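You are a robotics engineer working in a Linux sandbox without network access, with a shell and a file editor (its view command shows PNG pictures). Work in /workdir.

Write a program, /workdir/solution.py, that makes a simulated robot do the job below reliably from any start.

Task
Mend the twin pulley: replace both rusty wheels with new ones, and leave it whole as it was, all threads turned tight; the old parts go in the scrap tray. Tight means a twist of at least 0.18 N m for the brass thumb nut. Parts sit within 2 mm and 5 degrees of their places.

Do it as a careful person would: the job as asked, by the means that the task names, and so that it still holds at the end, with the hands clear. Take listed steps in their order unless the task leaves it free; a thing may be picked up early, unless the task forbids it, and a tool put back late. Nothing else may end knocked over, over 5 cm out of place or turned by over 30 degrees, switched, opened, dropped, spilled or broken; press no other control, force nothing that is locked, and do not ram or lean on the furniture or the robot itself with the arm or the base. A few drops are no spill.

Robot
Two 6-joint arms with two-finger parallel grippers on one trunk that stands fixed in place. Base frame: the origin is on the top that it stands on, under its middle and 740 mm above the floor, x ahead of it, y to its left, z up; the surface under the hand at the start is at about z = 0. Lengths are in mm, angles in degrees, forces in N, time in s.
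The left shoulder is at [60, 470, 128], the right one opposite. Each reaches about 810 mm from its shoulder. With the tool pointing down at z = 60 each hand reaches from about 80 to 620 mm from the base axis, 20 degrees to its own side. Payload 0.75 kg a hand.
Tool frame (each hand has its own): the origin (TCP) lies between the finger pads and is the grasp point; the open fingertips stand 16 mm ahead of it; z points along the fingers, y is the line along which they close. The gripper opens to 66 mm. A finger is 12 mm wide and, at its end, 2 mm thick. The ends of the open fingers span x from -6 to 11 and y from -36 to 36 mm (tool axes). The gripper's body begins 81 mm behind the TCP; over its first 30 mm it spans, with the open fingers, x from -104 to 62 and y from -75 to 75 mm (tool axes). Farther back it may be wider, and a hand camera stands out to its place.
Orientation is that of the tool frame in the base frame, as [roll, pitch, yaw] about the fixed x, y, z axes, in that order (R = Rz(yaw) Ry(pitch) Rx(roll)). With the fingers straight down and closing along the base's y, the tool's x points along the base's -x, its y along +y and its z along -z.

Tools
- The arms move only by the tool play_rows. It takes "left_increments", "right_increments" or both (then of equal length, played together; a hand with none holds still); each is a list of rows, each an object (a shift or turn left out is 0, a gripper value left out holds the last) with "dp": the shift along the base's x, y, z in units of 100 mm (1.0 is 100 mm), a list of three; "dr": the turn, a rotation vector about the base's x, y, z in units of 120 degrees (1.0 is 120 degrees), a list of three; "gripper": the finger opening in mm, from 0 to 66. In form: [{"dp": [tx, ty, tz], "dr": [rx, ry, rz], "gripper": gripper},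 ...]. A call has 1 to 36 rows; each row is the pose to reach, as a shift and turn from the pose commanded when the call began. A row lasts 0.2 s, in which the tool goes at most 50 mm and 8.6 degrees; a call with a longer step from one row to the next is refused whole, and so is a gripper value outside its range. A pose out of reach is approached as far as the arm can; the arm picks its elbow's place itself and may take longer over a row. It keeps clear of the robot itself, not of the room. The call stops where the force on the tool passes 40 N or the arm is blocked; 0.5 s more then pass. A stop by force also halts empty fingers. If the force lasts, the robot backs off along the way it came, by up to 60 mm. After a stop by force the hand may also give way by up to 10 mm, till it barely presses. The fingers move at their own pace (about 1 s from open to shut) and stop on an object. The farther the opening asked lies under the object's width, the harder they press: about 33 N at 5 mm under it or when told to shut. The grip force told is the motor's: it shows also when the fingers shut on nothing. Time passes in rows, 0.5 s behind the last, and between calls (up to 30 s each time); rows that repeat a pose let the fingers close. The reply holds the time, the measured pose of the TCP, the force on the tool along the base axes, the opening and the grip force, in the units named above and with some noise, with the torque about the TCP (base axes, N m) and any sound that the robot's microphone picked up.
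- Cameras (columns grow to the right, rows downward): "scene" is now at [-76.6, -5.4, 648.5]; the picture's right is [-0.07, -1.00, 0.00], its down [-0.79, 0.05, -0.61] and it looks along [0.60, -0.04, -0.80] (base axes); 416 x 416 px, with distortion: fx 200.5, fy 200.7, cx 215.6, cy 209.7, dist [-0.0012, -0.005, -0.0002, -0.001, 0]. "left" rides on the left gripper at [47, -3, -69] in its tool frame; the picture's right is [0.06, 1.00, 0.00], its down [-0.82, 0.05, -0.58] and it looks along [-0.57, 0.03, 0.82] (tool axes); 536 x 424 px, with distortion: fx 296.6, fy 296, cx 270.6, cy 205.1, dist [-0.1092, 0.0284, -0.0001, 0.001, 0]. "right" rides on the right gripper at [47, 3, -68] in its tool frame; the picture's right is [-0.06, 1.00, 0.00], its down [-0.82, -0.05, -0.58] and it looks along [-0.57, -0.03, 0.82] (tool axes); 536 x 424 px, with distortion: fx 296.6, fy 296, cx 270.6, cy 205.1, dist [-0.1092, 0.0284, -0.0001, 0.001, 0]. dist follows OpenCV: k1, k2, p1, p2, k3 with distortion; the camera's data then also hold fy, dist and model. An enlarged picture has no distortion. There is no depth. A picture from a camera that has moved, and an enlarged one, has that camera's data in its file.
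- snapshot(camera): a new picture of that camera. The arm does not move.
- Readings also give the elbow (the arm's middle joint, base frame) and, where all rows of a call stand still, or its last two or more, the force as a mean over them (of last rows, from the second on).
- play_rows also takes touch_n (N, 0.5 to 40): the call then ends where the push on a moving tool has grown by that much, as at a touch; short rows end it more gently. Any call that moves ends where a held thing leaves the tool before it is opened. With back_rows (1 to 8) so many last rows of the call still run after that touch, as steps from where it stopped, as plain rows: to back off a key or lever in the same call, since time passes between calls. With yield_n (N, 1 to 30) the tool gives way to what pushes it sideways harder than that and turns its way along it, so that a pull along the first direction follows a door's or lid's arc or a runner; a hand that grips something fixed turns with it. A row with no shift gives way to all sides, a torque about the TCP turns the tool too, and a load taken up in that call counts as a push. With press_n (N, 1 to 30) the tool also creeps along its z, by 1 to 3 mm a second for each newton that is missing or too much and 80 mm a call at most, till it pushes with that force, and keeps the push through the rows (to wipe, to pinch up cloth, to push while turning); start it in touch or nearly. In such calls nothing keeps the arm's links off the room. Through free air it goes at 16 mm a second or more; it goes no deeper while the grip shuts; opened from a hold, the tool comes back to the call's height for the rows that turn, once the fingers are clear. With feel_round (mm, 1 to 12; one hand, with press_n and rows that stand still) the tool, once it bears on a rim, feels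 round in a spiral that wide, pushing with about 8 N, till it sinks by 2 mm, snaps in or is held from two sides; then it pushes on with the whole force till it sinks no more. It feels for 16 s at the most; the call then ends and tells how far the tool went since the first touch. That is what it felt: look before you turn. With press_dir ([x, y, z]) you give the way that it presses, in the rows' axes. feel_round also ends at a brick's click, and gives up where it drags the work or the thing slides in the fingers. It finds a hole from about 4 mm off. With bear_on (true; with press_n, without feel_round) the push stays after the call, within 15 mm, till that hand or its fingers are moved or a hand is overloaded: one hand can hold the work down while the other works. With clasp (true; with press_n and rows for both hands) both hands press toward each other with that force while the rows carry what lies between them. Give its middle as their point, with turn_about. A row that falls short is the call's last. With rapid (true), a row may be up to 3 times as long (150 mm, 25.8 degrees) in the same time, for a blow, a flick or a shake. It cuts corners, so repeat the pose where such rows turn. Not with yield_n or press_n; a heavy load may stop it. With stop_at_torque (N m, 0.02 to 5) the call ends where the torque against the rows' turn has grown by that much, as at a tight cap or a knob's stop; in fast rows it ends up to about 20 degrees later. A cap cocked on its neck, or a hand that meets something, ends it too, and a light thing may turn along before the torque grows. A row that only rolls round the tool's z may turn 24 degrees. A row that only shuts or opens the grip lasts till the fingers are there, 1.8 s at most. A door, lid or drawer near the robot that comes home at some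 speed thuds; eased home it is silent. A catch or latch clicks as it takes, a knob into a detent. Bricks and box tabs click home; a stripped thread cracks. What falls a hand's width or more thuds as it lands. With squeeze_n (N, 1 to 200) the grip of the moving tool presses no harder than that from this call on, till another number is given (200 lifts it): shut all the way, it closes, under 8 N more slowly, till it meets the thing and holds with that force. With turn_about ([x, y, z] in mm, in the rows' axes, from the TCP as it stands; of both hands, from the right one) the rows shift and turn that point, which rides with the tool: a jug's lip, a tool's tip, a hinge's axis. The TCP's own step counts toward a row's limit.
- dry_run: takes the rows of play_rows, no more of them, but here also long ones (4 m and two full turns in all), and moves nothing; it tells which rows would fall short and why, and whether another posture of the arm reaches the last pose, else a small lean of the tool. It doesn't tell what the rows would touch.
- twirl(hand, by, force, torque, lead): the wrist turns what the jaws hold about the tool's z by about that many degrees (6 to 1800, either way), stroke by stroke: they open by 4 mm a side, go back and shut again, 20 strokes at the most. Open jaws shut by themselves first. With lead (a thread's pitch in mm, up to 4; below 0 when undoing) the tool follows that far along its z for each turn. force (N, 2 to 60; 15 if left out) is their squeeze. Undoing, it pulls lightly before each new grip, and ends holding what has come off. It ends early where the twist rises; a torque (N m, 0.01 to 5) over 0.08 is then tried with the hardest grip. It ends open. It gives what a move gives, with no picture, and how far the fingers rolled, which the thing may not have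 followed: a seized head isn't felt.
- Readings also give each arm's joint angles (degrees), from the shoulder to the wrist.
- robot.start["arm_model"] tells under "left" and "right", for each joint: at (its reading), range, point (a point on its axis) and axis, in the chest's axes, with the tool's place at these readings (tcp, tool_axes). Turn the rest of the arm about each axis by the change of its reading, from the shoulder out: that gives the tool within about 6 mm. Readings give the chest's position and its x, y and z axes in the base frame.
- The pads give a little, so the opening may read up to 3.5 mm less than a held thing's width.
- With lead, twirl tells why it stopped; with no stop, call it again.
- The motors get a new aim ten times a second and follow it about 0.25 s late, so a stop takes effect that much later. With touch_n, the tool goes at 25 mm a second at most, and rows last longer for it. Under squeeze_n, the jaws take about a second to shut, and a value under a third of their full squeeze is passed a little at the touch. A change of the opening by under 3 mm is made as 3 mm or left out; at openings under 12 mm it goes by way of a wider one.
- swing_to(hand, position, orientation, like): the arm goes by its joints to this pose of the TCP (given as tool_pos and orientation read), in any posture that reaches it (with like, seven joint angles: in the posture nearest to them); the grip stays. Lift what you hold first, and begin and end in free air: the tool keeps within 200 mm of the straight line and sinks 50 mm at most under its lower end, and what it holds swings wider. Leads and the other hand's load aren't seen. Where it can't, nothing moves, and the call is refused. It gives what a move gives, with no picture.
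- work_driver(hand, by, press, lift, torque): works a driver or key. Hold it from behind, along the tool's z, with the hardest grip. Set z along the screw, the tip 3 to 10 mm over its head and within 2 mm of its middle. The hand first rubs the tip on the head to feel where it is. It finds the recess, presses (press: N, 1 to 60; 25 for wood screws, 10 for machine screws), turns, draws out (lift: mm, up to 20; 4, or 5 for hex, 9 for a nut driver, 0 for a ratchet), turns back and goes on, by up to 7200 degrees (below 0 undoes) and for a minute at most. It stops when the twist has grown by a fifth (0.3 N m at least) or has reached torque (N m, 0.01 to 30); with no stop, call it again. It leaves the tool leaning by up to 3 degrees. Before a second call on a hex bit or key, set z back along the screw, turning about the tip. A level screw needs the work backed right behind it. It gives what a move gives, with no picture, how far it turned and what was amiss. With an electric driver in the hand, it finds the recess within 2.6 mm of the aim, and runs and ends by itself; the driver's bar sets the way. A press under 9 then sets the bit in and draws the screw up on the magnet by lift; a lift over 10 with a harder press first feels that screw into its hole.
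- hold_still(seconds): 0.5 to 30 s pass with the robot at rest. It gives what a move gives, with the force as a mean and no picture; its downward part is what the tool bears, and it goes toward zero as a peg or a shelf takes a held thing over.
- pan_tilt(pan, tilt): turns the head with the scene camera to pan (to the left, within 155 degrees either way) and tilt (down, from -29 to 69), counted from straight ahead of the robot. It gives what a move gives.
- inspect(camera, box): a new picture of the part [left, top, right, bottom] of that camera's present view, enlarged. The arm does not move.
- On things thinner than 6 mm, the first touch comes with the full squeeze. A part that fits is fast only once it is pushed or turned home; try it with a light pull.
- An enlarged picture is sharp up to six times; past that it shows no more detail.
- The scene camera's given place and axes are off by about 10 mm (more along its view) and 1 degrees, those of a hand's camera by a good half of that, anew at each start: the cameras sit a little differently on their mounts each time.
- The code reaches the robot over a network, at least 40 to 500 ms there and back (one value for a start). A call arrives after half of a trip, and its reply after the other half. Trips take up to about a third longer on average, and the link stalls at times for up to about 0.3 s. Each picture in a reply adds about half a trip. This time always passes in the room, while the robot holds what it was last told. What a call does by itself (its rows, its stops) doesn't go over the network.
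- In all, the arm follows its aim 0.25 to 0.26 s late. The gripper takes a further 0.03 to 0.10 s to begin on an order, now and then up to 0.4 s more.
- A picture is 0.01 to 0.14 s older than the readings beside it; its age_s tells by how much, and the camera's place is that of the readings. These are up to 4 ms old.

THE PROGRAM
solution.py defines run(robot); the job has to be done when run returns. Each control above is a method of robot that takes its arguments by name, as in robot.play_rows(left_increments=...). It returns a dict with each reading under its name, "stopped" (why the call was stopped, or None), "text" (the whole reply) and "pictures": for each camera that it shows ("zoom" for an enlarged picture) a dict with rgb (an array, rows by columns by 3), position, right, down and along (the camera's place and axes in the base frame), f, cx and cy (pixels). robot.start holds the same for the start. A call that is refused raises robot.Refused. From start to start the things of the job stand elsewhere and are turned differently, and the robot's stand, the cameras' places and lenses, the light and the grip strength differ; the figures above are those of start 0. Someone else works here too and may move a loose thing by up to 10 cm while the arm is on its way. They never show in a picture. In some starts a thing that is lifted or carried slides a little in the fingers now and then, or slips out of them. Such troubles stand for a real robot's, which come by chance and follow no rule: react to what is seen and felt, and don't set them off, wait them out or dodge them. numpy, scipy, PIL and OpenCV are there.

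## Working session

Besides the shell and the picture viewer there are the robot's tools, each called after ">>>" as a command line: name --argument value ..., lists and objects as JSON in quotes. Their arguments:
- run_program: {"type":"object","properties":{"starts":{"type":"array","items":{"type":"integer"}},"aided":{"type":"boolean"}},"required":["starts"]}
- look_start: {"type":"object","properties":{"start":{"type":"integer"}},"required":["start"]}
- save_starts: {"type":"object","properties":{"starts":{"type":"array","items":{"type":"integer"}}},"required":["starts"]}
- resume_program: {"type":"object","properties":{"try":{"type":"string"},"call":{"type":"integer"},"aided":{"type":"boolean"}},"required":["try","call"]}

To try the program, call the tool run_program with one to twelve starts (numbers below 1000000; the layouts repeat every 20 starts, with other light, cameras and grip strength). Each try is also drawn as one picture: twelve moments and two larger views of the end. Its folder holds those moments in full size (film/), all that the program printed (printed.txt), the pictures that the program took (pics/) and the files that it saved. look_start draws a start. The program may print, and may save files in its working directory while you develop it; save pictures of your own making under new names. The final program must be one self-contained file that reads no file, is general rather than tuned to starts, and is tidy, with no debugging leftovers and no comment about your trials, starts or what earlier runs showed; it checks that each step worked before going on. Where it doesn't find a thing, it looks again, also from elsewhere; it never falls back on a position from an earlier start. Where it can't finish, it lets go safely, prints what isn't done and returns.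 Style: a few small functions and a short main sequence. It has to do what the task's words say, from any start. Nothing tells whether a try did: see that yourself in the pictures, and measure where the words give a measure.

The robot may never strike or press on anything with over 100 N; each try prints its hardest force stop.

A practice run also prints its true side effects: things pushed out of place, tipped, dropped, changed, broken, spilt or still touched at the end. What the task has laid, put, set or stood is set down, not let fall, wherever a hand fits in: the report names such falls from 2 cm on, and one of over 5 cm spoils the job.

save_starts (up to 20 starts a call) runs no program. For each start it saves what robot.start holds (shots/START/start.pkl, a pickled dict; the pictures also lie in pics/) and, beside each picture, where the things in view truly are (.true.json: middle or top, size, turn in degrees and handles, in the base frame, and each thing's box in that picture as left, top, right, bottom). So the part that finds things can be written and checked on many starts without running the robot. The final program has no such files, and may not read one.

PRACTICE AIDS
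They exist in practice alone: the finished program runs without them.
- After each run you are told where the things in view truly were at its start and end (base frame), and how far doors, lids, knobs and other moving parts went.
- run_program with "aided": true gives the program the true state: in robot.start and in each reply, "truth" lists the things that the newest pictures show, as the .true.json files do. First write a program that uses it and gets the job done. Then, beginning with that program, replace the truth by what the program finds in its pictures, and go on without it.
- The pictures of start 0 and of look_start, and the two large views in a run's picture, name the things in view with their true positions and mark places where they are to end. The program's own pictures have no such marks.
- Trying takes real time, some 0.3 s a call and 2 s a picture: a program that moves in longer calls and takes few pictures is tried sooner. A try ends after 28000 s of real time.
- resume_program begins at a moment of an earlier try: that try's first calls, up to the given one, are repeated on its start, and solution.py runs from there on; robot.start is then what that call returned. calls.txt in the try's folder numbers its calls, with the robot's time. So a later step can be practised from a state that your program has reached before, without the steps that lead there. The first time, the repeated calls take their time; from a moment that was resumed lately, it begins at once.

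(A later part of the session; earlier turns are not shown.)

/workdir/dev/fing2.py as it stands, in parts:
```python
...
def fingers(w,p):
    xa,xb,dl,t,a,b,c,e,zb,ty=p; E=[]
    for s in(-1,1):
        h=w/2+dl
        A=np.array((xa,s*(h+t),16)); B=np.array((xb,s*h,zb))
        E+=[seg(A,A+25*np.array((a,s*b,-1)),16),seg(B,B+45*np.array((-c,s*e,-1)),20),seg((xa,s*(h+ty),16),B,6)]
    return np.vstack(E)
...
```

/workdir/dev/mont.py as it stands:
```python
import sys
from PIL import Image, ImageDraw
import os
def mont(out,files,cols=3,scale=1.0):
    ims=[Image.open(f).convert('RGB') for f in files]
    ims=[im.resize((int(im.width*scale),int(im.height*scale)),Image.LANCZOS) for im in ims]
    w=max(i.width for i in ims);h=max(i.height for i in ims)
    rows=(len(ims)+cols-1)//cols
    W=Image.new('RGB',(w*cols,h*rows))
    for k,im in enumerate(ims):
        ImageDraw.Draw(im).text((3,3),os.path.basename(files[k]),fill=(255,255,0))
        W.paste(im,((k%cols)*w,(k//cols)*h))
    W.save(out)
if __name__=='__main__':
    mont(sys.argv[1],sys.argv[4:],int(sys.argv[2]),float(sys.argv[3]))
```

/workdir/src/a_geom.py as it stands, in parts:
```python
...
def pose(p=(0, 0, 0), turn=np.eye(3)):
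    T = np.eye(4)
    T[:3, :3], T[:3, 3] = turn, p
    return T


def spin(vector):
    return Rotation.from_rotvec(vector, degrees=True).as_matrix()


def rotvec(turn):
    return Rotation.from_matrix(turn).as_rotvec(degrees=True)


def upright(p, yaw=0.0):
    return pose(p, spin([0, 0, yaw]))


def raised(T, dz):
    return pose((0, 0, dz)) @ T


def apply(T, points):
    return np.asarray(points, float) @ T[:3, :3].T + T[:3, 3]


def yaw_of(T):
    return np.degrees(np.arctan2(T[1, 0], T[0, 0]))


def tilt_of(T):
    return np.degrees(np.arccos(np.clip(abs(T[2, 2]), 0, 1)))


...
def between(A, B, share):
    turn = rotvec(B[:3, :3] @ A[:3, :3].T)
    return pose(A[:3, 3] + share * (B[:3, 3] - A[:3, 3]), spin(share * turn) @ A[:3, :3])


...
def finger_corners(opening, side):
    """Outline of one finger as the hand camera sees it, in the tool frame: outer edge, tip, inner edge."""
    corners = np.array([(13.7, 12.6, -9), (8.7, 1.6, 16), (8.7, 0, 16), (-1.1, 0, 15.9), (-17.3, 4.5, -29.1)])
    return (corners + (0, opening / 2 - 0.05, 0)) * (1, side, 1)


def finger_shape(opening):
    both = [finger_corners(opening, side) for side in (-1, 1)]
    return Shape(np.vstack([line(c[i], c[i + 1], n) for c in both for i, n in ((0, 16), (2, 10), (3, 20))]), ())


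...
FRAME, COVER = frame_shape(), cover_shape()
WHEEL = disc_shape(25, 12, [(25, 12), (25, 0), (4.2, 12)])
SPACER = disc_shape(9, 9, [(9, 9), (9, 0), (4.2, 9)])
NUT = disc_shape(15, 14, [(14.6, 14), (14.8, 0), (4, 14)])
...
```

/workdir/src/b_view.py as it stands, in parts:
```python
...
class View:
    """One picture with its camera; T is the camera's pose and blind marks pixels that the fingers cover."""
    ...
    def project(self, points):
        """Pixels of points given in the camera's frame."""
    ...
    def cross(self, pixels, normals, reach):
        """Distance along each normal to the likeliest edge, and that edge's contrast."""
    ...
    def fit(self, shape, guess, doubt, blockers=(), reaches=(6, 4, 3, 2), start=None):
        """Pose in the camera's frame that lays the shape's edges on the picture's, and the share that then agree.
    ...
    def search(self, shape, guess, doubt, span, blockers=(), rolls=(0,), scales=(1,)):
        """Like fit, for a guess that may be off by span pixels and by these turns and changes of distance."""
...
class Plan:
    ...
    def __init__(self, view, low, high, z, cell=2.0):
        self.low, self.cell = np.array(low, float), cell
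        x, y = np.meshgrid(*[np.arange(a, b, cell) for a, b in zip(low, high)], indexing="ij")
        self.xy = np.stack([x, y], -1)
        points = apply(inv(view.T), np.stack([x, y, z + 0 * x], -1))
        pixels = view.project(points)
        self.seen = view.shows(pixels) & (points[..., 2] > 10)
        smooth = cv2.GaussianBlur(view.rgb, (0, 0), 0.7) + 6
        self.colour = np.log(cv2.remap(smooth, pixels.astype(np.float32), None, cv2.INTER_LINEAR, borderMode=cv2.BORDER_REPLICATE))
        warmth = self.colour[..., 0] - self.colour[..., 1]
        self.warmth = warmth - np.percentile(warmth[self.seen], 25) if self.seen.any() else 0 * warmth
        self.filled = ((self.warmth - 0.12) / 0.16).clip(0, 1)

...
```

View /workdir/dev/m.png

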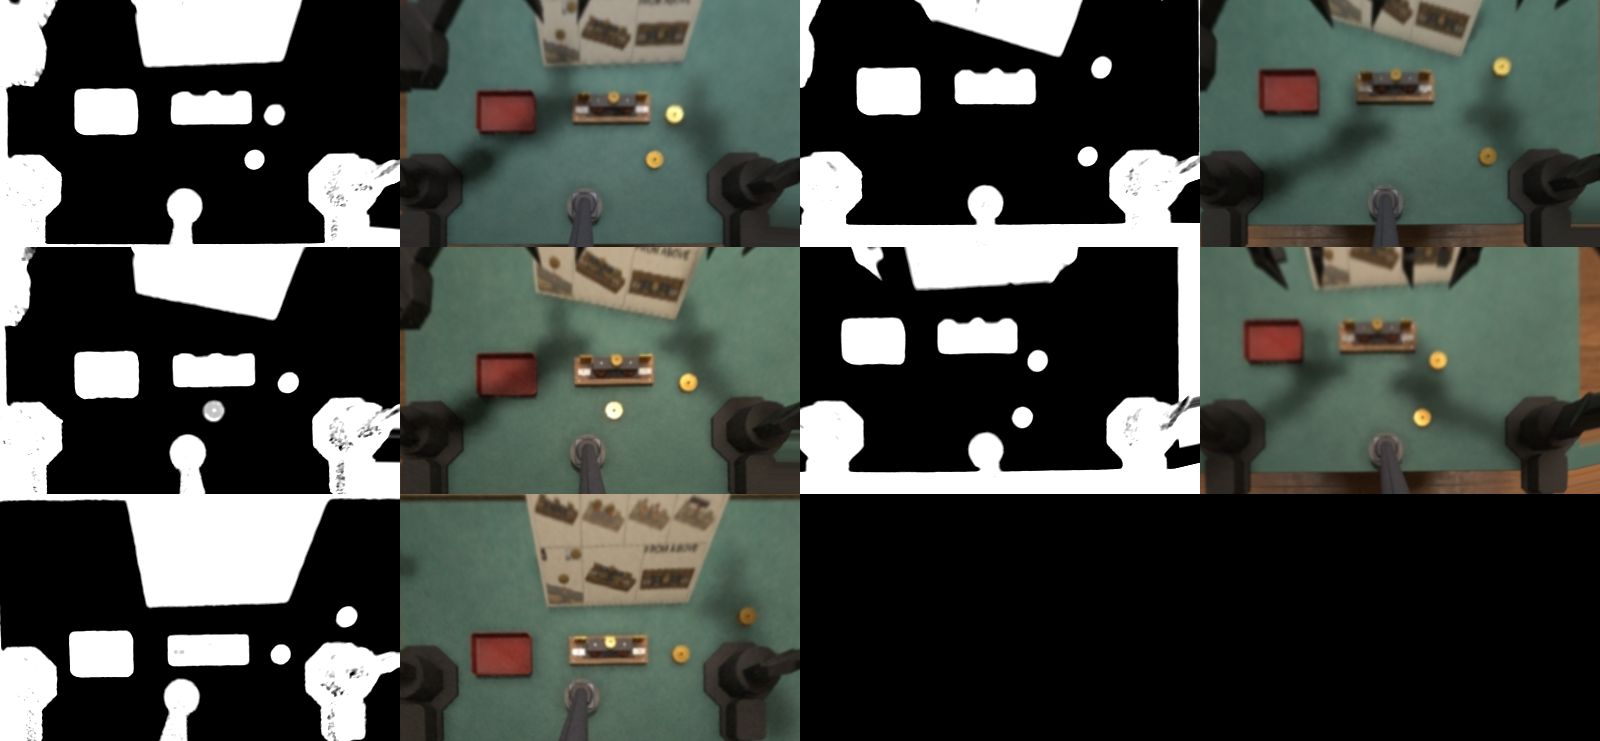

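```bash
cd /workdir; sed -i 's/self.filled = ((self.warmth - 0.12) \/ 0.16)/self.filled = ((self.warmth - 0.09) \/ 0.12)/' src/b_view.py; cat > src/c_hand.py <<'EOF'

# ---------------------------------------------------------------- the arms

JOINTS = [0, 1, 3, 4, 5, 6]
DEAD_BAND = np.array([0.27, 0.55, 0.58, 0.33, 0.24, 0.32])
TIP = 16.0


def pointing_down(p, yaw=0.0):
    """A tool pose with the fingers down; yaw is the way that the hand camera faces."""
    return pose(p, spin([0, 0, yaw]) @ np.diag([-1.0, 1.0, -1.0]))


class Chain:
    """Kinematics of one arm."""

    def __init__(self, start, name):
        model, chest = start["arm_model"][name], np.array(start["chest position"])
        self.at, self.range = np.array(model["at"])[JOINTS], np.array(model["range"])[JOINTS]
        self.points = np.array(model["point"])[JOINTS] + chest
        self.axes = np.array([a / norm(a) for a in np.array(model["axis"])[JOINTS]])
        u, _, v = np.linalg.svd(np.array(model["tool_axes"]).T)
        self.tool = pose(np.array(model["tcp"]) + chest, u @ v)

    def forward(self, angles):
        """The tool's pose, and how it shifts and turns per degree of each joint."""
        T, axes, points = np.eye(4), [], []
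        for axis, point, turn in zip(self.axes, self.points, spin(self.axes * (angles - self.at)[:, None])):
            axes.append(T[:3, :3] @ axis)
            points.append(apply(T, point))
            T = T @ pose(point - turn @ point, turn)
        T = T @ self.tool
        return T, np.c_[np.radians(np.cross(axes, T[:3, 3] - points)), axes].T

    def solve(self, T, angles):
        """Joint angles near the given ones for a tool pose, or as close to it as the arm gets."""
        for _ in range(40):
            now, jacobian = self.forward(angles)
            miss = np.r_[T[:3, 3] - now[:3, 3], rotvec(T[:3, :3] @ now[:3, :3].T)]
            if abs(miss).max() < 0.003:
                break
            step = np.linalg.solve(jacobian.T @ jacobian + 0.003 * np.eye(6), jacobian.T @ miss)
            angles = np.clip(angles + step * min(1, 15 / abs(step).max()), *self.range.T)
        return angles


class Hand:
    """One arm with its gripper and camera.  Poses given and returned are true ones, as far as they are known."""

    def __init__(self, robot, name):
        self.robot, self.name, self.side = robot, name, 1 if name == "left" else -1
        self.chain = Chain(robot.start, name)
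        self.shoulder = self.chain.points[1]
        self.stated_mount = inv(self.chain.tool) @ View(robot.start["pictures"][name]).T
        self.mount = self.stated_mount
        self.shift, self.bend = np.zeros(3), np.zeros(6)
        self.lead = np.zeros(6)
        self.read(robot.start)

    def read(self, reply):
        name = self.name
        turn = Rotation.from_euler("xyz", reply[name + "_orientation"], degrees=True).as_matrix()
        self.angles = self.chain.solve(pose(reply[name + "_tool_pos"], turn), np.array(reply[name + "_joint angles"])[JOINTS])
        self.opening, self.force = reply[name + "_grip_width"], np.array(reply[name + "_force"])

    @property
    def tool(self):
        return pose(self.shift) @ self.chain.forward(self.angles + self.bend)[0]

    def angles_for(self, T, near):
        return self.chain.solve(pose(-self.shift) @ T, near + self.bend) - self.bend

    def correct(self, camera):
        """Take this as the camera's true pose at the present readings."""
        tool = camera @ inv(self.mount)
        for _ in range(3):
            T, jacobian = self.chain.forward(self.angles + self.bend)
            self.bend[3:] += np.linalg.solve(jacobian[3:, 3:], rotvec(tool[:3, :3] @ T[:3, :3].T))
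        self.shift = tool[:3, 3] - self.chain.forward(self.angles + self.bend)[0][:3, 3]

    def look(self):
        view = View(self.robot.snapshot(camera=self.name)["pictures"][self.name])
        angles = self.chain.solve(view.T @ inv(self.stated_mount), self.angles)
        self.angles, self.lead = angles, self.lead + self.angles - angles
        view.T = self.tool @ self.mount
        for side in (-1, 1):
            pixels = view.project(apply(inv(self.mount), finger_corners(self.opening, side)))
            pixels[[0, 4]] += 4 * (pixels[[0, 4]] - pixels[[1, 3]])
            cv2.fillConvexPoly(view.blind, cv2.convexHull(pixels.astype(np.int32)), 1)
        view.blind = cv2.dilate(view.blind, np.ones((11, 11), np.uint8))
        return view

    def calibrate(self):
        """Find how the camera sits on the hand from where it sees the fingers."""
        view = View(self.robot.snapshot(camera=self.name)["pictures"][self.name])
        T, agree = view.search(finger_shape(self.opening), inv(self.stated_mount), (8, 8, 8, 0.5, 0.5, 0.5), 60,
                               scales=np.arange(0.82, 1.2, 0.03))
        if agree > 0.7:
            self.mount = inv(T)
        return agree > 0.7

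    def drive(self, path, opening=None, pressing=False, **options):
        """Take the joints through these angles.  Each command leads its joint by the dead band of its friction."""
        for first in range(0, len(path), 36):
            angles, rows = self.angles, []
            origin = self.chain.forward(angles + self.lead)[0]
            for target in path[first:first + 36]:
                self.lead = np.clip(self.lead + 4 * (target - angles), -np.maximum(DEAD_BAND, -self.lead - 0.5), np.maximum(DEAD_BAND, self.lead - 0.5))
                angles, T = target, self.chain.forward(target + self.lead)[0]
                rows.append({"dp": list((T[:3, 3] - origin[:3, 3]) / 100), "dr": list(rotvec(T[:3, :3] @ origin[:3, :3].T) / 120)})
                if opening is not None:
                    rows[-1]["gripper"] = float(opening)
            reply = self.robot.play_rows(**{self.name + "_increments": rows}, **options)
            self.read(reply)
            self.lead = self.lead + angles - self.angles if not reply["stopped"] else np.zeros(6)
            if not pressing:
                self.lead = self.lead.clip(-DEAD_BAND, DEAD_BAND)
            if reply["stopped"]:
                break
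        return reply

    def move(self, *goals, pace=28.0, **options):
        """Go straight from goal to goal, at most pace mm a row, slowing down toward the last."""
        path, T, angles = [], self.tool, self.angles
        for goal in goals:
            length, turn = norm(goal[:3, 3] - T[:3, 3]), norm(rotvec(goal[:3, :3] @ T[:3, :3].T))
            count = int(max(length / pace, turn / 5.5)) + 1
            shares = np.arange(1, count + 1) / count
            if goal is goals[-1] and length / count > 4:
                shares = np.r_[shares[:-1], 1 - 0.45 / count, 1 - 0.15 / count, 1]
            for share in shares:
                angles = self.angles_for(between(T, goal, share), angles)
                path.append(angles)
            T = goal
        return self.drive(path, **options)

    def grip(self, opening, **options):
        reply = self.robot.play_rows(**{self.name + "_increments": [{"gripper": float(opening)}]}, **options)
        angles = self.angles
        self.read(reply)
        self.lead = self.lead + angles - self.angles
        return self.opening

    def run(self, control, **arguments):
        """Call one of the robot's own routines, after which the command is wherever that left it."""
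        reply = getattr(self.robot, control)(**arguments)
        self.read(reply)
        self.lead = np.zeros(6)
        return reply

EOF
cat > dev/harness.py <<'EOF'

# ======== development harness
import pickle as _pk, time as _time
np.set_printoptions(precision=2,suppress=True,linewidth=200)
class Spy:
    def __init__(s,robot):
        s._r=robot; s.start=robot.start; s.Refused=robot.Refused; s.log=[]; s.truth=robot.start.get('truth'); s.last=robot.start
    def __getattr__(s,name):
        def call(**k):
            r=getattr(s._r,name)(**k)
            e=dict(r); e['pictures']={c:{a:b for a,b in p.items() if a!='rgb'} for c,p in r.get('pictures',{}).items()}
            s.log.append((name,k,e)); s.truth=r.get('truth',s.truth)
            if 't' in r: s.last=r
            return r
        return call
    def true(s,name): return [(t['centre'],t['tilt']) for t in s.truth or [] if name in t['name'] and 'centre' in t]
NOTES=[]
def run(robot):
    global SPY
    SPY=spy=Spy(robot)
    try: main(spy)
    finally: _pk.dump(dict(start={k:v for k,v in robot.start.items() if k!='pictures'},log=spy.log,notes=NOTES),open('log.pkl','wb'))
def say(*a): print(f'[{len(SPY.log)}]',*a)
def brief(r): return ' | '.join(l for l in r['text'].split('\n') if not l.startswith(('left_','right_','chest','head pan','left joints','right joints')))
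EOF
cat > dev/e4.py <<'EOF'
def main(robot):
    L,R=Hand(robot,'left'),Hand(robot,'right')
    W=upright((*robot.true('cover')[0][0][:2],0))
    for h in(L,R):
        h.move(pointing_down((280,h.side*430,280))); say(h.name,h.calibrate(),h.mount[:3,3])
    h=R
    on={'nut':(NUT,pose((0,0,57))),'cover':(COVER,pose((0,0,49))),'s1':(SPACER,pose((0,-40,40))),'s2':(SPACER,pose((0,40,40))),'w1':(WHEEL,pose((0,-40,28))),'w2':(WHEEL,pose((0,40,28)))}
    def sight(wide=False):
        v=h.look(); G=inv(v.T)@W; B=[(s,G@T) for s,T in on.values()]
        T,q=v.search(FRAME,G,(15,15,15,4,4,4),70,B,(-4,0,4),(.94,1,1.06)) if wide else v.fit(FRAME,G,(2,2,2,.8,.8,.8),B,(10,6,4,3,2))
        old=h.tool; h.correct(W@inv(T)); say('sight',round(q,2),'tool',(inv(W)@h.tool)[:3,3],'tilt',round(tilt_of(h.tool),1),'jump',h.tool[:3,3]-old[:3,3],'F',h.force)
    def go(p,yaw,n=2,**k):
        G=W@pointing_down(p,yaw); h.move(G,**k)
        for _ in range(n):
            if norm(h.tool[:3,3]-G[:3,3])>1: h.move(G)
        say('go',p,h.tool[:3,3]-G[:3,3])
    def park(xy,yaw,z):
        p=h.tool[:3,3]-W[:3,3]
        go((*xy,115),yaw,0); go((*xy,z+12),yaw,0); h.move(W@pointing_down((*xy,z-6),yaw),pace=6,pressing=True); say('down',h.tool[:3,3],h.force)
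        h.grip(min(66,h.opening+16)); go((*xy,z+30),yaw,0); h.look(); go((*xy,115),yaw,0); h.look()
    go((-10,0,160),0,0); sight(True)
    go((0,0,100),0,opening=46); sight()
    go((0,0,75),0,pace=8); sight()
    for i in range(4):
        r=h.run('twirl',hand=h.name,by=-1800,force=20,lead=-1.5); say(brief(r),h.opening,(inv(W)@h.tool)[:3,3],yaw_of(h.tool),robot.true('nut'))
        h.look()
        if h.opening<31: break
EOF
cat src/a_geom.py src/b_view.py src/c_hand.py dev/harness.py dev/e4.py > solution.py; python3 -c "import ast;ast.parse(open('solution.py').read())"
```

```text
(no output)
```

>>> run_program --starts '[0]' --aided true

```text
start 0: the program ran to its end; ended at 260 s after 22 calls; force stops 0; side effects: none; picture: runs/008_start0/film.png
truly, at the start (base frame, mm): new wheel middle [276.0, -268.0, 6.0], turned -166.0 degrees; new wheel middle [141.0, -208.0, 6.0], turned -126.0 degrees; pulley cover plate middle [290.0, -80.0, 53.0], turned -90.0 degrees; brass thumb nut middle [290.0, -80.0, 64.0], turned -90.0 degrees; rusty wheel middle [290.0, -40.0, 34.0], turned -90.0 degrees; rusty wheel middle [290.0, -120.0, 34.0], turned -90.0 degrees; scrap tray top [280.0, 230.0, 4.0], turned -90.0 degrees; leaflet middle [529.0, -85.0, 133.0], turned -88.0 degrees; scrap tray middle [280.0, 230.0, 14.0], turned -90.0 degrees
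truly, at the end (base frame, mm): new wheel middle [276.0, -268.0, 6.0], turned -166.0 degrees; new wheel middle [141.0, -208.0, 6.0], turned -126.0 degrees; pulley cover plate middle [290.0, -80.0, 53.0], turned -91.0 degrees; brass thumb nut middle [286.0, -89.0, 69.0], turned -93.0 degrees; rusty wheel middle [290.0, -40.0, 34.0], turned -90.0 degrees; rusty wheel middle [290.0, -120.0, 34.0], turned -90.0 degrees; scrap tray top [280.0, 230.0, 4.0], turned -90.0 degrees; leaflet middle [529.0, -85.0, 133.0], turned -88.0 degrees; scrap tray middle [280.0, 230.0, 14.0], turned -90.0 degrees
[2] left True [ 45.3   -5.93 -66.8 ]
[4] right True [ 46.79   6.9  -64.59]
[5] go (-10, 0, 160) [ 1.4 -3.4 -5. ]
[6] sight 0.82 tool [ -9.41  -2.08 157.4 ] tilt 0.9 jump [-0.56  1.11  2.19] F [-0.5 -2.1 -1. ]
[9] go (0, 0, 100) [-0.12  0.48 -0.92]
[10] sight 0.8 tool [-1.03  0.59 98.72] tilt 0.7 jump [-0.77  0.25 -0.64] F [-0.5 -1.6 -2.1]
[13] go (0, 0, 75) [ 0.17  0.01 -0.72]
[14] sight 0.75 tool [ 0.95  0.43 74.78] tilt 0.4 jump [0.68 0.71 0.06] F [-0.7 -1.3 -0.4]
[15] t: 60.3 | fingers rolled: -390.0 | strokes: 3 | stopped: the grip shut on nothing 41.2 [ 3.05 -4.3  73.25] -137.3655148849827 [([290.0, -80.0, 65.0], 0)]
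[17] t: 130.4 | fingers rolled: -710.0 | strokes: 5 66.0 [-3.95 -2.94 82.45] 44.219103770035815 [([290.0, -80.0, 67.0], 0)]
[19] t: 195.9 | fingers rolled: -710.0 | strokes: 5 45.3 [-0.03  0.74 81.73] 32.11301549976453 [([290.0, -80.0, 70.0], 0)]
[21] t: 259.5 | fingers rolled: -720.0 | strokes: 5 44.4 [ 0.6  -2.6  86.37] 30.1941617939255 [([286.0, -89.0, 69.0], 45)]
```

```bash
cd /workdir; P=runs/008_start0/pics; python3 dev/mont.py dev/m.png 3 0.8 $(ls $P/*right.png | tail -6)
```

```text
(no output)
```

View /workdir/dev/m.png

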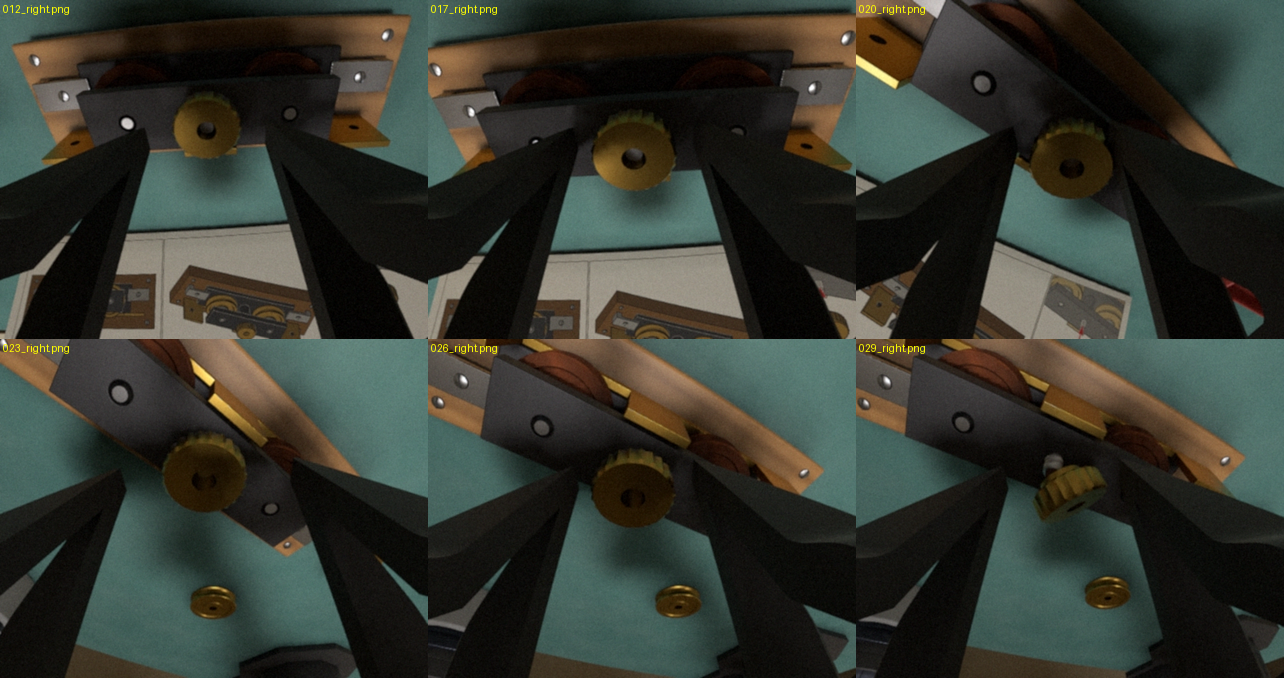

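```bash
cd /workdir; python3 - <<'EOF'
s=open('src/c_hand.py').read()
a=s.index('    def drive(self'); b=s.index('    def move(self')
s=s[:a]+'''    def swing(self, T):
        """Go through free air by a move that also makes the commanded pose known."""
        self.command = self.angles_for(T, self.angles)
        aim = self.chain.forward(self.command)[0]
        before = self.angles
        self.read(self.robot.swing_to(hand=self.name, position=list(aim[:3, 3]), like=list(np.insert(self.command, 2, 0.0)),
                                      orientation=list(Rotation.from_matrix(aim[:3, :3]).as_euler("xyz", degrees=True))))
        self.lead = np.clip(self.angles - before, -DEAD_BAND, DEAD_BAND)

    def drive(self, path, opening=None, pressing=False, **options):
        """Take the joints through these angles.  Each command leads its joint by the dead band of its friction."""
        for first in range(0, len(path), 36):
            angles, rows, origin = self.angles, [], self.chain.forward(self.command)[0]
            for target in path[first:first + 36]:
                lead = np.clip(self.lead + 4 * (target - angles), np.minimum(-DEAD_BAND, self.lead + 1), np.maximum(DEAD_BAND, self.lead - 1))
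                self.command, self.lead, angles = self.command + target - angles + lead - self.lead, lead, target
                T = self.chain.forward(self.command)[0]
                rows.append({"dp": list((T[:3, 3] - origin[:3, 3]) / 100), "dr": list(rotvec(T[:3, :3] @ origin[:3, :3].T) / 120)})
                if opening is not None:
                    rows[-1]["gripper"] = float(opening)
            reply = self.robot.play_rows(**{self.name + "_increments": rows}, **options)
            self.read(reply)
            if reply["stopped"]:
                self.command, self.lead = self.command + self.angles - angles - self.lead, np.zeros(6)
                break
            self.lead = self.lead + angles - self.angles
            if not pressing:
                self.lead = self.lead.clip(-DEAD_BAND, DEAD_BAND)
        return reply

    def roll(self, by, pace=22.0, **options):
        """Turn the last joint alone, counter-clockwise from above."""
        count = int(abs(by) / pace) + 1
        step = np.eye(6)[5] * by * self.sense / count
        return self.drive([self.angles + step * min(i, count) for i in range(1, count + 2)], rapid=pace > 8, **options)

    @property
    def sense(self):
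        return np.sign(self.chain.forward(self.angles)[1][5, 5])

'''+s[b:]
s=s.replace('''        self.read(robot.start)
''','''        self.read(robot.start)
        self.command = self.angles
''')
open('src/c_hand.py','w').write(s)
EOF
cat > dev/e4.py <<'EOF'
def main(robot):
    L,R=Hand(robot,'left'),Hand(robot,'right')
    W=upright((*robot.true('cover')[0][0][:2],0))
    for h in(L,R):
        h.swing(pointing_down((280,h.side*430,280))); say(h.name,robot.last['t'],h.angles-h.command,h.calibrate(),h.mount[:3,3])
    h=R
    on={'nut':(NUT,pose((0,0,57))),'cover':(COVER,pose((0,0,49))),'s1':(SPACER,pose((0,-40,40))),'s2':(SPACER,pose((0,40,40))),'w1':(WHEEL,pose((0,-40,28))),'w2':(WHEEL,pose((0,40,28)))}
    def sight(wide=False):
        v=h.look(); G=inv(v.T)@W; B=[(s,G@T) for s,T in on.values()]
        T,q=v.search(FRAME,G,(15,15,15,4,4,4),70,B,(-4,0,4),(.94,1,1.06)) if wide else v.fit(FRAME,G,(2,2,2,.8,.8,.8),B,(10,6,4,3,2))
        old=h.tool; h.correct(W@inv(T)); say('sight',round(q,2),'tool',(inv(W)@h.tool)[:3,3],'tilt',round(tilt_of(h.tool),1),'jump',h.tool[:3,3]-old[:3,3])
    def go(p,yaw,n=2,**k):
        G=W@pointing_down(p,yaw); h.move(G,**k)
        for _ in range(n):
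            if norm(h.tool[:3,3]-G[:3,3])>1: h.move(G)
    def at(): return (inv(W)@h.tool)[:3,3]
    def park(xy,yaw,z):
        go((*xy,115),yaw,0); go((*xy,z+12),yaw,0); h.move(W@pointing_down((*xy,z-6),yaw),pace=6,pressing=True); say('down',at(),h.force)
        h.grip(min(66,h.opening+16)); go((*xy,z+30),yaw,0); h.look(); go((*xy,115),yaw,0); h.look()
    go((-10,0,160),0,0); sight(True)
    go((0,0,100),0,opening=44); sight()
    z=75.5
    for i in range(9):
        h.roll(h.sense*(-160*h.sense-h.angles[5])); say('rolled back',at(),h.angles[5]); sight()
        go((0,0,z),yaw_of(h.tool)+180,pace=8); a=at()
        h.grip(0); b=at(); h.move(raised(h.tool,8),pressing=True); c=at(); r=h.roll(320,pressing=True)
        say('stroke',a,b,c,at(),h.opening,h.force,robot.last['right_ft_torque'],brief(r),robot.true('nut'))
        if at()[2]>b[2]+5: break
        h.grip(44); z+=1.1
    h.move(raised(h.tool,20)); h.look(); h.roll(-yaw_of(h.tool)+180-360*(yaw_of(h.tool)<0)*0 if False else -(320-100)); on.pop('nut'); sight()
    park((-110,-40),0,18); say(robot.true('nut'))
    go((0,-26,110),90,0,opening=48); sight(); go((0,-29,80),90); sight(); go((0,-29,64),90,pace=8); sight(); h.grip(0); say(h.opening,at())
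    h.move(raised(h.tool,30),pace=6); on.pop('cover'); sight(); say(robot.true('cover'),h.force)
    park((-170,60),90,16); say(robot.true('cover'))
    for p,yaw in (((-10,0,140),0),((0,0,100),0),((0,-40,100),90),((0,-40,100),-90)):
        go(p,yaw,0,opening=66); sight(); robot.inspect(camera='right',box=[135,30,403,242])
    say([(t['name'],t['centre'],t['size']) for t in robot.truth if 'spacer' in t['name']])
EOF
cat src/a_geom.py src/b_view.py src/c_hand.py dev/harness.py dev/e4.py > solution.py; python3 -c "import ast;ast.parse(open('solution.py').read())"
```

```text
(no output)
```

>>> run_program --starts '[0]' --aided true

```text
start 0: the program ran to its end; ended at 206 s after 125 calls; force stops 0; side effects: none; picture: runs/009_start0/film.png
truly, at the start (base frame, mm): new wheel middle [276.0, -268.0, 6.0], turned -166.0 degrees; new wheel middle [141.0, -208.0, 6.0], turned -126.0 degrees; pulley cover plate middle [290.0, -80.0, 53.0], turned -90.0 degrees; brass thumb nut middle [290.0, -80.0, 64.0], turned -90.0 degrees; rusty wheel middle [290.0, -40.0, 34.0], turned -90.0 degrees; rusty wheel middle [290.0, -120.0, 34.0], turned -90.0 degrees; scrap tray top [280.0, 230.0, 4.0], turned -90.0 degrees; leaflet middle [529.0, -85.0, 133.0], turned -88.0 degrees; scrap tray middle [280.0, 230.0, 14.0], turned -90.0 degrees
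truly, at the end (base frame, mm): new wheel middle [276.0, -268.0, 6.0], turned -166.0 degrees; steel collar middle [290.0, -40.0, 44.0], turned -90.0 degrees; new wheel middle [141.0, -208.0, 6.0], turned -126.0 degrees; steel collar middle [290.0, -120.0, 44.0], turned -90.0 degrees; pulley cover plate middle [120.0, 8.0, 4.0], turned -90.0 degrees; brass thumb nut middle [180.0, -120.0, 7.0], turned 77.0 degrees; rusty wheel middle [290.0, -40.0, 34.0], turned -90.0 degrees; rusty wheel middle [290.0, -120.0, 34.0], turned -90.0 degrees; scrap tray top [280.0, 230.0, 4.0], turned -90.0 degrees; leaflet middle [529.0, -85.0, 133.0], turned -88.0 degrees; scrap tray middle [280.0, 230.0, 14.0], turned -90.0 degrees
 -80.0, 67.0], 0)]
[37] rolled back [-0.8  -1.23 81.21] 160.16390093627223
[38] sight 0.92 tool [-1.08 -1.25 81.39] tilt 0.7 jump [-0.23 -0.01 -0.1 ]
[44] stroke [-0.01 -0.04 78.73] [ 0.49  0.66 79.53] [ 0.29 -0.04 81.32] [ 0.59 -0.14 82.22] 28.5 [-0.8 -0.8 -3.2] [-0.18, -0.01, -0.1] t: 74.7 [([290.0, -80.0, 68.0], 0)]
[46] rolled back [ 1.49  0.96 84.33] 160.31727946661294
[47] sight 0.98 tool [ 1.21  1.51 84.54] tilt 0.3 jump [ 0.04  0.14 -0.08]
[53] stroke [-2.37 -0.11 78.14] [ 0.03 -2.   78.14] [-0.07 -2.   78.14] [-1.07 -1.2  79.54] 28.8 [ 0.8 -1.3 -0.4] [0.04, 0.08, -0.06] t: 90.3 [([290.0, -80.0, 69.0], 0)]
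[55] rolled back [-2.58  1.29 82.35] 159.82197009436243
[56] sight 0.97 tool [-3.    1.59 82.9 ] tilt 0.4 jump [-0.07 -0.2  -0.05]
[62] stroke [ 1.56 -0.2  81.3 ] [ 0.66  0.3  81.01] [ 0.36 -0.09 82.3 ] [ 0.56  0.01 83.2 ] 28.1 [-1.4 -0.3 -2.5] [-0.16, -0.04, -0.07] t: 105.2 [([290.0, -80.0, 70.0], 0)]
[64] rolled back [ 2.66  1.41 85.  ] 159.64800254582266
[65] sight 0.95 tool [ 2.55  1.51 85.61] tilt 0.6 jump [ 0.2  -0.3  -0.07]
[71] stroke [-3.27  0.69 81.32] [ 0.55 -1.5  81.32] [ 0.45 -1.5  81.52] [-0.56 -1.1  84.62] 29.0 [-1.2  0.  -2.1] [0.05, 0.01, -0.03] t: 120.8 [([290.0, -80.0, 73.0], 0)]
[73] rolled back [ 0.14  0.2  86.73] 160.10276691175739
[74] sight 0.95 tool [-0.14  0.56 87.33] tilt 0.3 jump [ 0.16 -0.    0.05]
[80] stroke [-1.7   0.39 82.67] [ 0.41  0.2  82.48] [-0.8  -1.   88.77] [-1.71 -0.2  90.57] 28.1 [-1.4 -0.7 -2.7] [0.03, -0.04, -0.02] t: 137.1 [([287.0, -80.0, 78.0], 2)]
[84] sight 0.75 tool [ -2.27   0.05 111.41] tilt 0.5 jump [-0.34  0.57  0.35]
[87] down [-110.11  -40.43   19.45] [-2.7 -5.3 17.1]
[92] [([180.0, -120.0, 7.0], 0)]
[94] sight 0.95 tool [  2.29 -26.52 111.71] tilt 0.1 jump [-0.26 -0.49 -0.43]
[98] sight 0.95 tool [ -0.87 -30.41  79.83] tilt 0.4 jump [-0.21  0.09  0.09]
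[102] sight 0.95 tool [  0.36 -25.95  65.42] tilt 0.5 jump [-0.32  0.06  0.19]
[103] 32.7 [ -0.03 -25.72  65.49]
[105] sight 0.5 tool [  0.86 -25.84  90.58] tilt 0.2 jump [ 0.49 -0.23 -0.17]
[105] [([291.0, -80.0, 77.0], 1)] [-0.3  0.3 -3.2]
[108] down [-169.39   60.37   16.21] [ 0.3 -3.9 11.9]
[113] [([120.0, 8.0, 4.0], 0)]
[115] sight 0.83 tool [ -8.14  -0.33 145.47] tilt 0.4 jump [0.54 0.44 0.62]
[118] sight 0.81 tool [ -0.52   1.38 102.57] tilt 0.6 jump [-0.38  0.16 -0.38]
[121] sight 0.95 tool [  0.35 -40.41  98.44] tilt 0.4 jump [-0.31 -0.31 -0.1 ]
[124] sight 0.94 tool [ -0.43 -41.73  99.94] tilt 0.3 jump [ 0.79 -0.37  0.15]
[125] []
```

```bash
cd /workdir && ls && ls src dev runs && wc -l src/* dev/* && cat src/a_geom.py
```

```text
dev
pics
runs
shots
solution.py
src
start0
dev:
a1.py
a3.py
base.py
e1.py
e2.py
e3.py
e4.py
fing.py
fing2.py
fitmodel.py
handeye.pkl
harness.py
m.png
m2.png
mont.py
o0.png
o1.png
o10.png
o2.png
o3.png
o4.png
o5.png
o6.png
o7.png
o8.png
o9.png
scenes0.png
scenes1.png
t_scene.py
vis.py

runs:
002_start10
003_start0
004_start0
005_start0
006_start0
007_start1
007_start2
007_start5
008_start0
009_start0

src:
a_geom.py
b_view.py
c_hand.py
     146 src/a_geom.py
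     146 src/b_view.py
     171 src/c_hand.py
      15 dev/a1.py
      35 dev/a3.py
      63 dev/base.py
      22 dev/e1.py
       9 dev/e2.py
      20 dev/e3.py
      37 dev/e4.py
      30 dev/fing.py
      47 dev/fing2.py
      70 dev/fitmodel.py
      68 dev/handeye.pkl
      24 dev/harness.py
    3975 dev/m.png
    1569 dev/m2.png
      15 dev/mont.py
    5034 dev/o0.png
    5082 dev/o1.png
    4032 dev/o10.png
    5154 dev/o2.png
    5601 dev/o3.png
    5385 dev/o4.png
    5219 dev/o5.png
    5239 dev/o6.png
    4820 dev/o7.png
    5066 dev/o8.png
    4832 dev/o9.png
   10118 dev/scenes0.png
    7040 dev/scenes1.png
      19 dev/t_scene.py
      72 dev/vis.py
   79175 total
"""Mend the twin pulley: take it apart, swap the rusty wheels for new ones and build it up again.

Poses are 4 x 4 matrices in mm and degrees.  The joint readings are only roughly true, so every fine move is
guided by a hand camera: edge models of the fingers, the pulley and the parts are fitted to its pictures.
"""
from dataclasses import dataclass

import cv2
import numpy as np
from numpy.linalg import inv, norm
from scipy.spatial.transform import Rotation


class Trouble(Exception):
    """A step did not work."""


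# ---------------------------------------------------------------- poses

def pose(p=(0, 0, 0), turn=np.eye(3)):
    T = np.eye(4)
    T[:3, :3], T[:3, 3] = turn, p
    return T


def spin(vector):
    return Rotation.from_rotvec(vector, degrees=True).as_matrix()


def rotvec(turn):
    return Rotation.from_matrix(turn).as_rotvec(degrees=True)


def upright(p, yaw=0.0):
    return pose(p, spin([0, 0, yaw]))


def raised(T, dz):
    return pose((0, 0, dz)) @ T


def apply(T, points):
    return np.asarray(points, float) @ T[:3, :3].T + T[:3, 3]


def yaw_of(T):
    return np.degrees(np.arctan2(T[1, 0], T[0, 0]))


def tilt_of(T):
    return np.degrees(np.arccos(np.clip(abs(T[2, 2]), 0, 1)))


def wrapped(angle, period=360):
    return (angle + period / 2) % period - period / 2


def between(A, B, share):
    turn = rotvec(B[:3, :3] @ A[:3, :3].T)
    return pose(A[:3, 3] + share * (B[:3, 3] - A[:3, 3]), spin(share * turn) @ A[:3, :3])


# ---------------------------------------------------------------- shapes

def line(a, b, count):
    """Samples of a straight edge: rows of point and direction."""
    a, b = np.array(a, float), np.array(b, float)
    share = np.arange(1, count + 1)[:, None] / (count + 1)
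    return np.c_[a + share * (b - a), np.tile((b - a) / norm(b - a), (count, 1))]


def ring(radius, z, count, x=0.0, y=0.0):
    angle = (np.arange(count) + 0.5) * 2 * np.pi / count
    c, s = np.cos(angle), np.sin(angle)
    return np.c_[x + radius * c, y + radius * s, z + 0 * c, -s, c, 0 * c]


def outline(box, step, posts=0):
    """The top edges of a box (x0, x1, y0, y1, z0, z1), and its upright edges down to a depth of posts."""
    x0, x1, y0, y1, _, z = box
    corners = np.array([(x0, y0, z), (x1, y0, z), (x1, y1, z), (x0, y1, z)])
    edges = [line(a, b, int(norm(b - a) / step)) for a, b in zip(corners, np.roll(corners, 1, 0))]
    return np.vstack(edges + [line(a, a - (0, 0, posts), int(posts / step)) for a in corners if posts])


@dataclass
class Shape:
    """Edges to look for, and the boxes and upright drums (x, y, radius, z0, z1) that hide edges."""
    edges: np.ndarray
    size: tuple
    boxes: tuple = ()
    drums: tuple = ()

    def hides(self, eye, points, skin=0.4):
        way = np.where(abs(eye - points) < 1e-9, 1e-9, eye - points)
        hit = np.zeros(len(points), bool)
        for box in self.boxes:
            t0, t1 = (np.array(box[0::2]) + skin - points) / way, (np.array(box[1::2]) - skin - points) / way
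            hit |= np.minimum(t0, t1).max(1).clip(0) < np.maximum(t0, t1).min(1).clip(None, 1)
        for x, y, radius, z0, z1 in self.drums:
            off, run = points[:, :2] - (x, y), (way[:, :2] ** 2).sum(1)
            mid = -(off * way[:, :2]).sum(1) / run
            half = np.sqrt((mid ** 2 - ((off ** 2).sum(1) - (radius - skin) ** 2) / run).clip(0))
            t0, t1 = (z0 + skin - points[:, 2]) / way[:, 2], (z1 - skin - points[:, 2]) / way[:, 2]
            hit |= np.maximum(mid - half, np.minimum(t0, t1)).clip(0) < np.minimum(mid + half, np.maximum(t0, t1)).clip(None, 1)
        return hit


def frame_shape():
    """The pulley's fixed frame: board, base plate, clamps, brass tabs, two pins and the threaded stud."""
    board, base = (-40, 39.7, -114.8, 114.8, 0, 20), (-26, 16.5, -75, 75, 20, 26.2)
    clamps = [(-17.9, -0.2, y, y + 35.7, 26, 29.3) for y in (-104.9, 69.2)]
    tabs = [(18.1, 21.9, y0, y1, 20, 56.6) for y0, y1 in ((-97.9, -65.4), (-13.9, 13.9), (65.4, 97.9))]
    edges = [outline(board, 4), outline(base, 5)] + [outline(b, 2.5) for b in clamps] + [outline(b, 2.5, 22) for b in tabs]
    drums = [(0, -PIN_Y, 4, 26, PIN_TOP), (0, PIN_Y, 4, 26, PIN_TOP), (0, 0, 8, 26, 49), (0, 0, 4, 49, STUD_TOP)]
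    return Shape(np.vstack(edges), (80, 230, 57), (board, base, *clamps, *tabs), tuple(drums))


def disc_shape(radius, height, rings):
    edges = [ring(r, z, int(12 + 3 * r)) for r, z in rings]
    return Shape(np.vstack(edges), (2 * radius, 2 * radius, height), drums=((0, 0, radius, 0, height),))


def cover_shape():
    box = (-16.5, 16.5, -62, 62, 0, 8)
    return Shape(np.vstack([outline(box, 2.5)] + [ring(4.2, 8, 20, y=y) for y in (-PIN_Y, 0, PIN_Y)]), (33, 124, 8), (box,))


def finger_corners(opening, side):
    """Outline of one finger as the hand camera sees it, in the tool frame: outer edge, tip, inner edge."""
    corners = np.array([(13.7, 12.6, -9), (8.7, 1.6, 16), (8.7, 0, 16), (-1.1, 0, 15.9), (-17.3, 4.5, -29.1)])
    return (corners + (0, opening / 2 - 0.05, 0)) * (1, side, 1)


def finger_shape(opening):
    both = [finger_corners(opening, side) for side in (-1, 1)]
    return Shape(np.vstack([line(c[i], c[i + 1], n) for c in both for i, n in ((0, 16), (2, 10), (3, 20))]), ())


PIN_Y, PIN_TOP, STUD_TOP = 40.0, 57.0, 67.0
FRAME, COVER = frame_shape(), cover_shape()
WHEEL = disc_shape(25, 12, [(25, 12), (25, 0), (4.2, 12)])
SPACER = disc_shape(9, 9, [(9, 9), (9, 0), (4.2, 9)])
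NUT = disc_shape(15, 14, [(14.6, 14), (14.8, 0), (4, 14)])
TRAY = Shape(np.zeros((0, 6)), (120, 170, 28))
```

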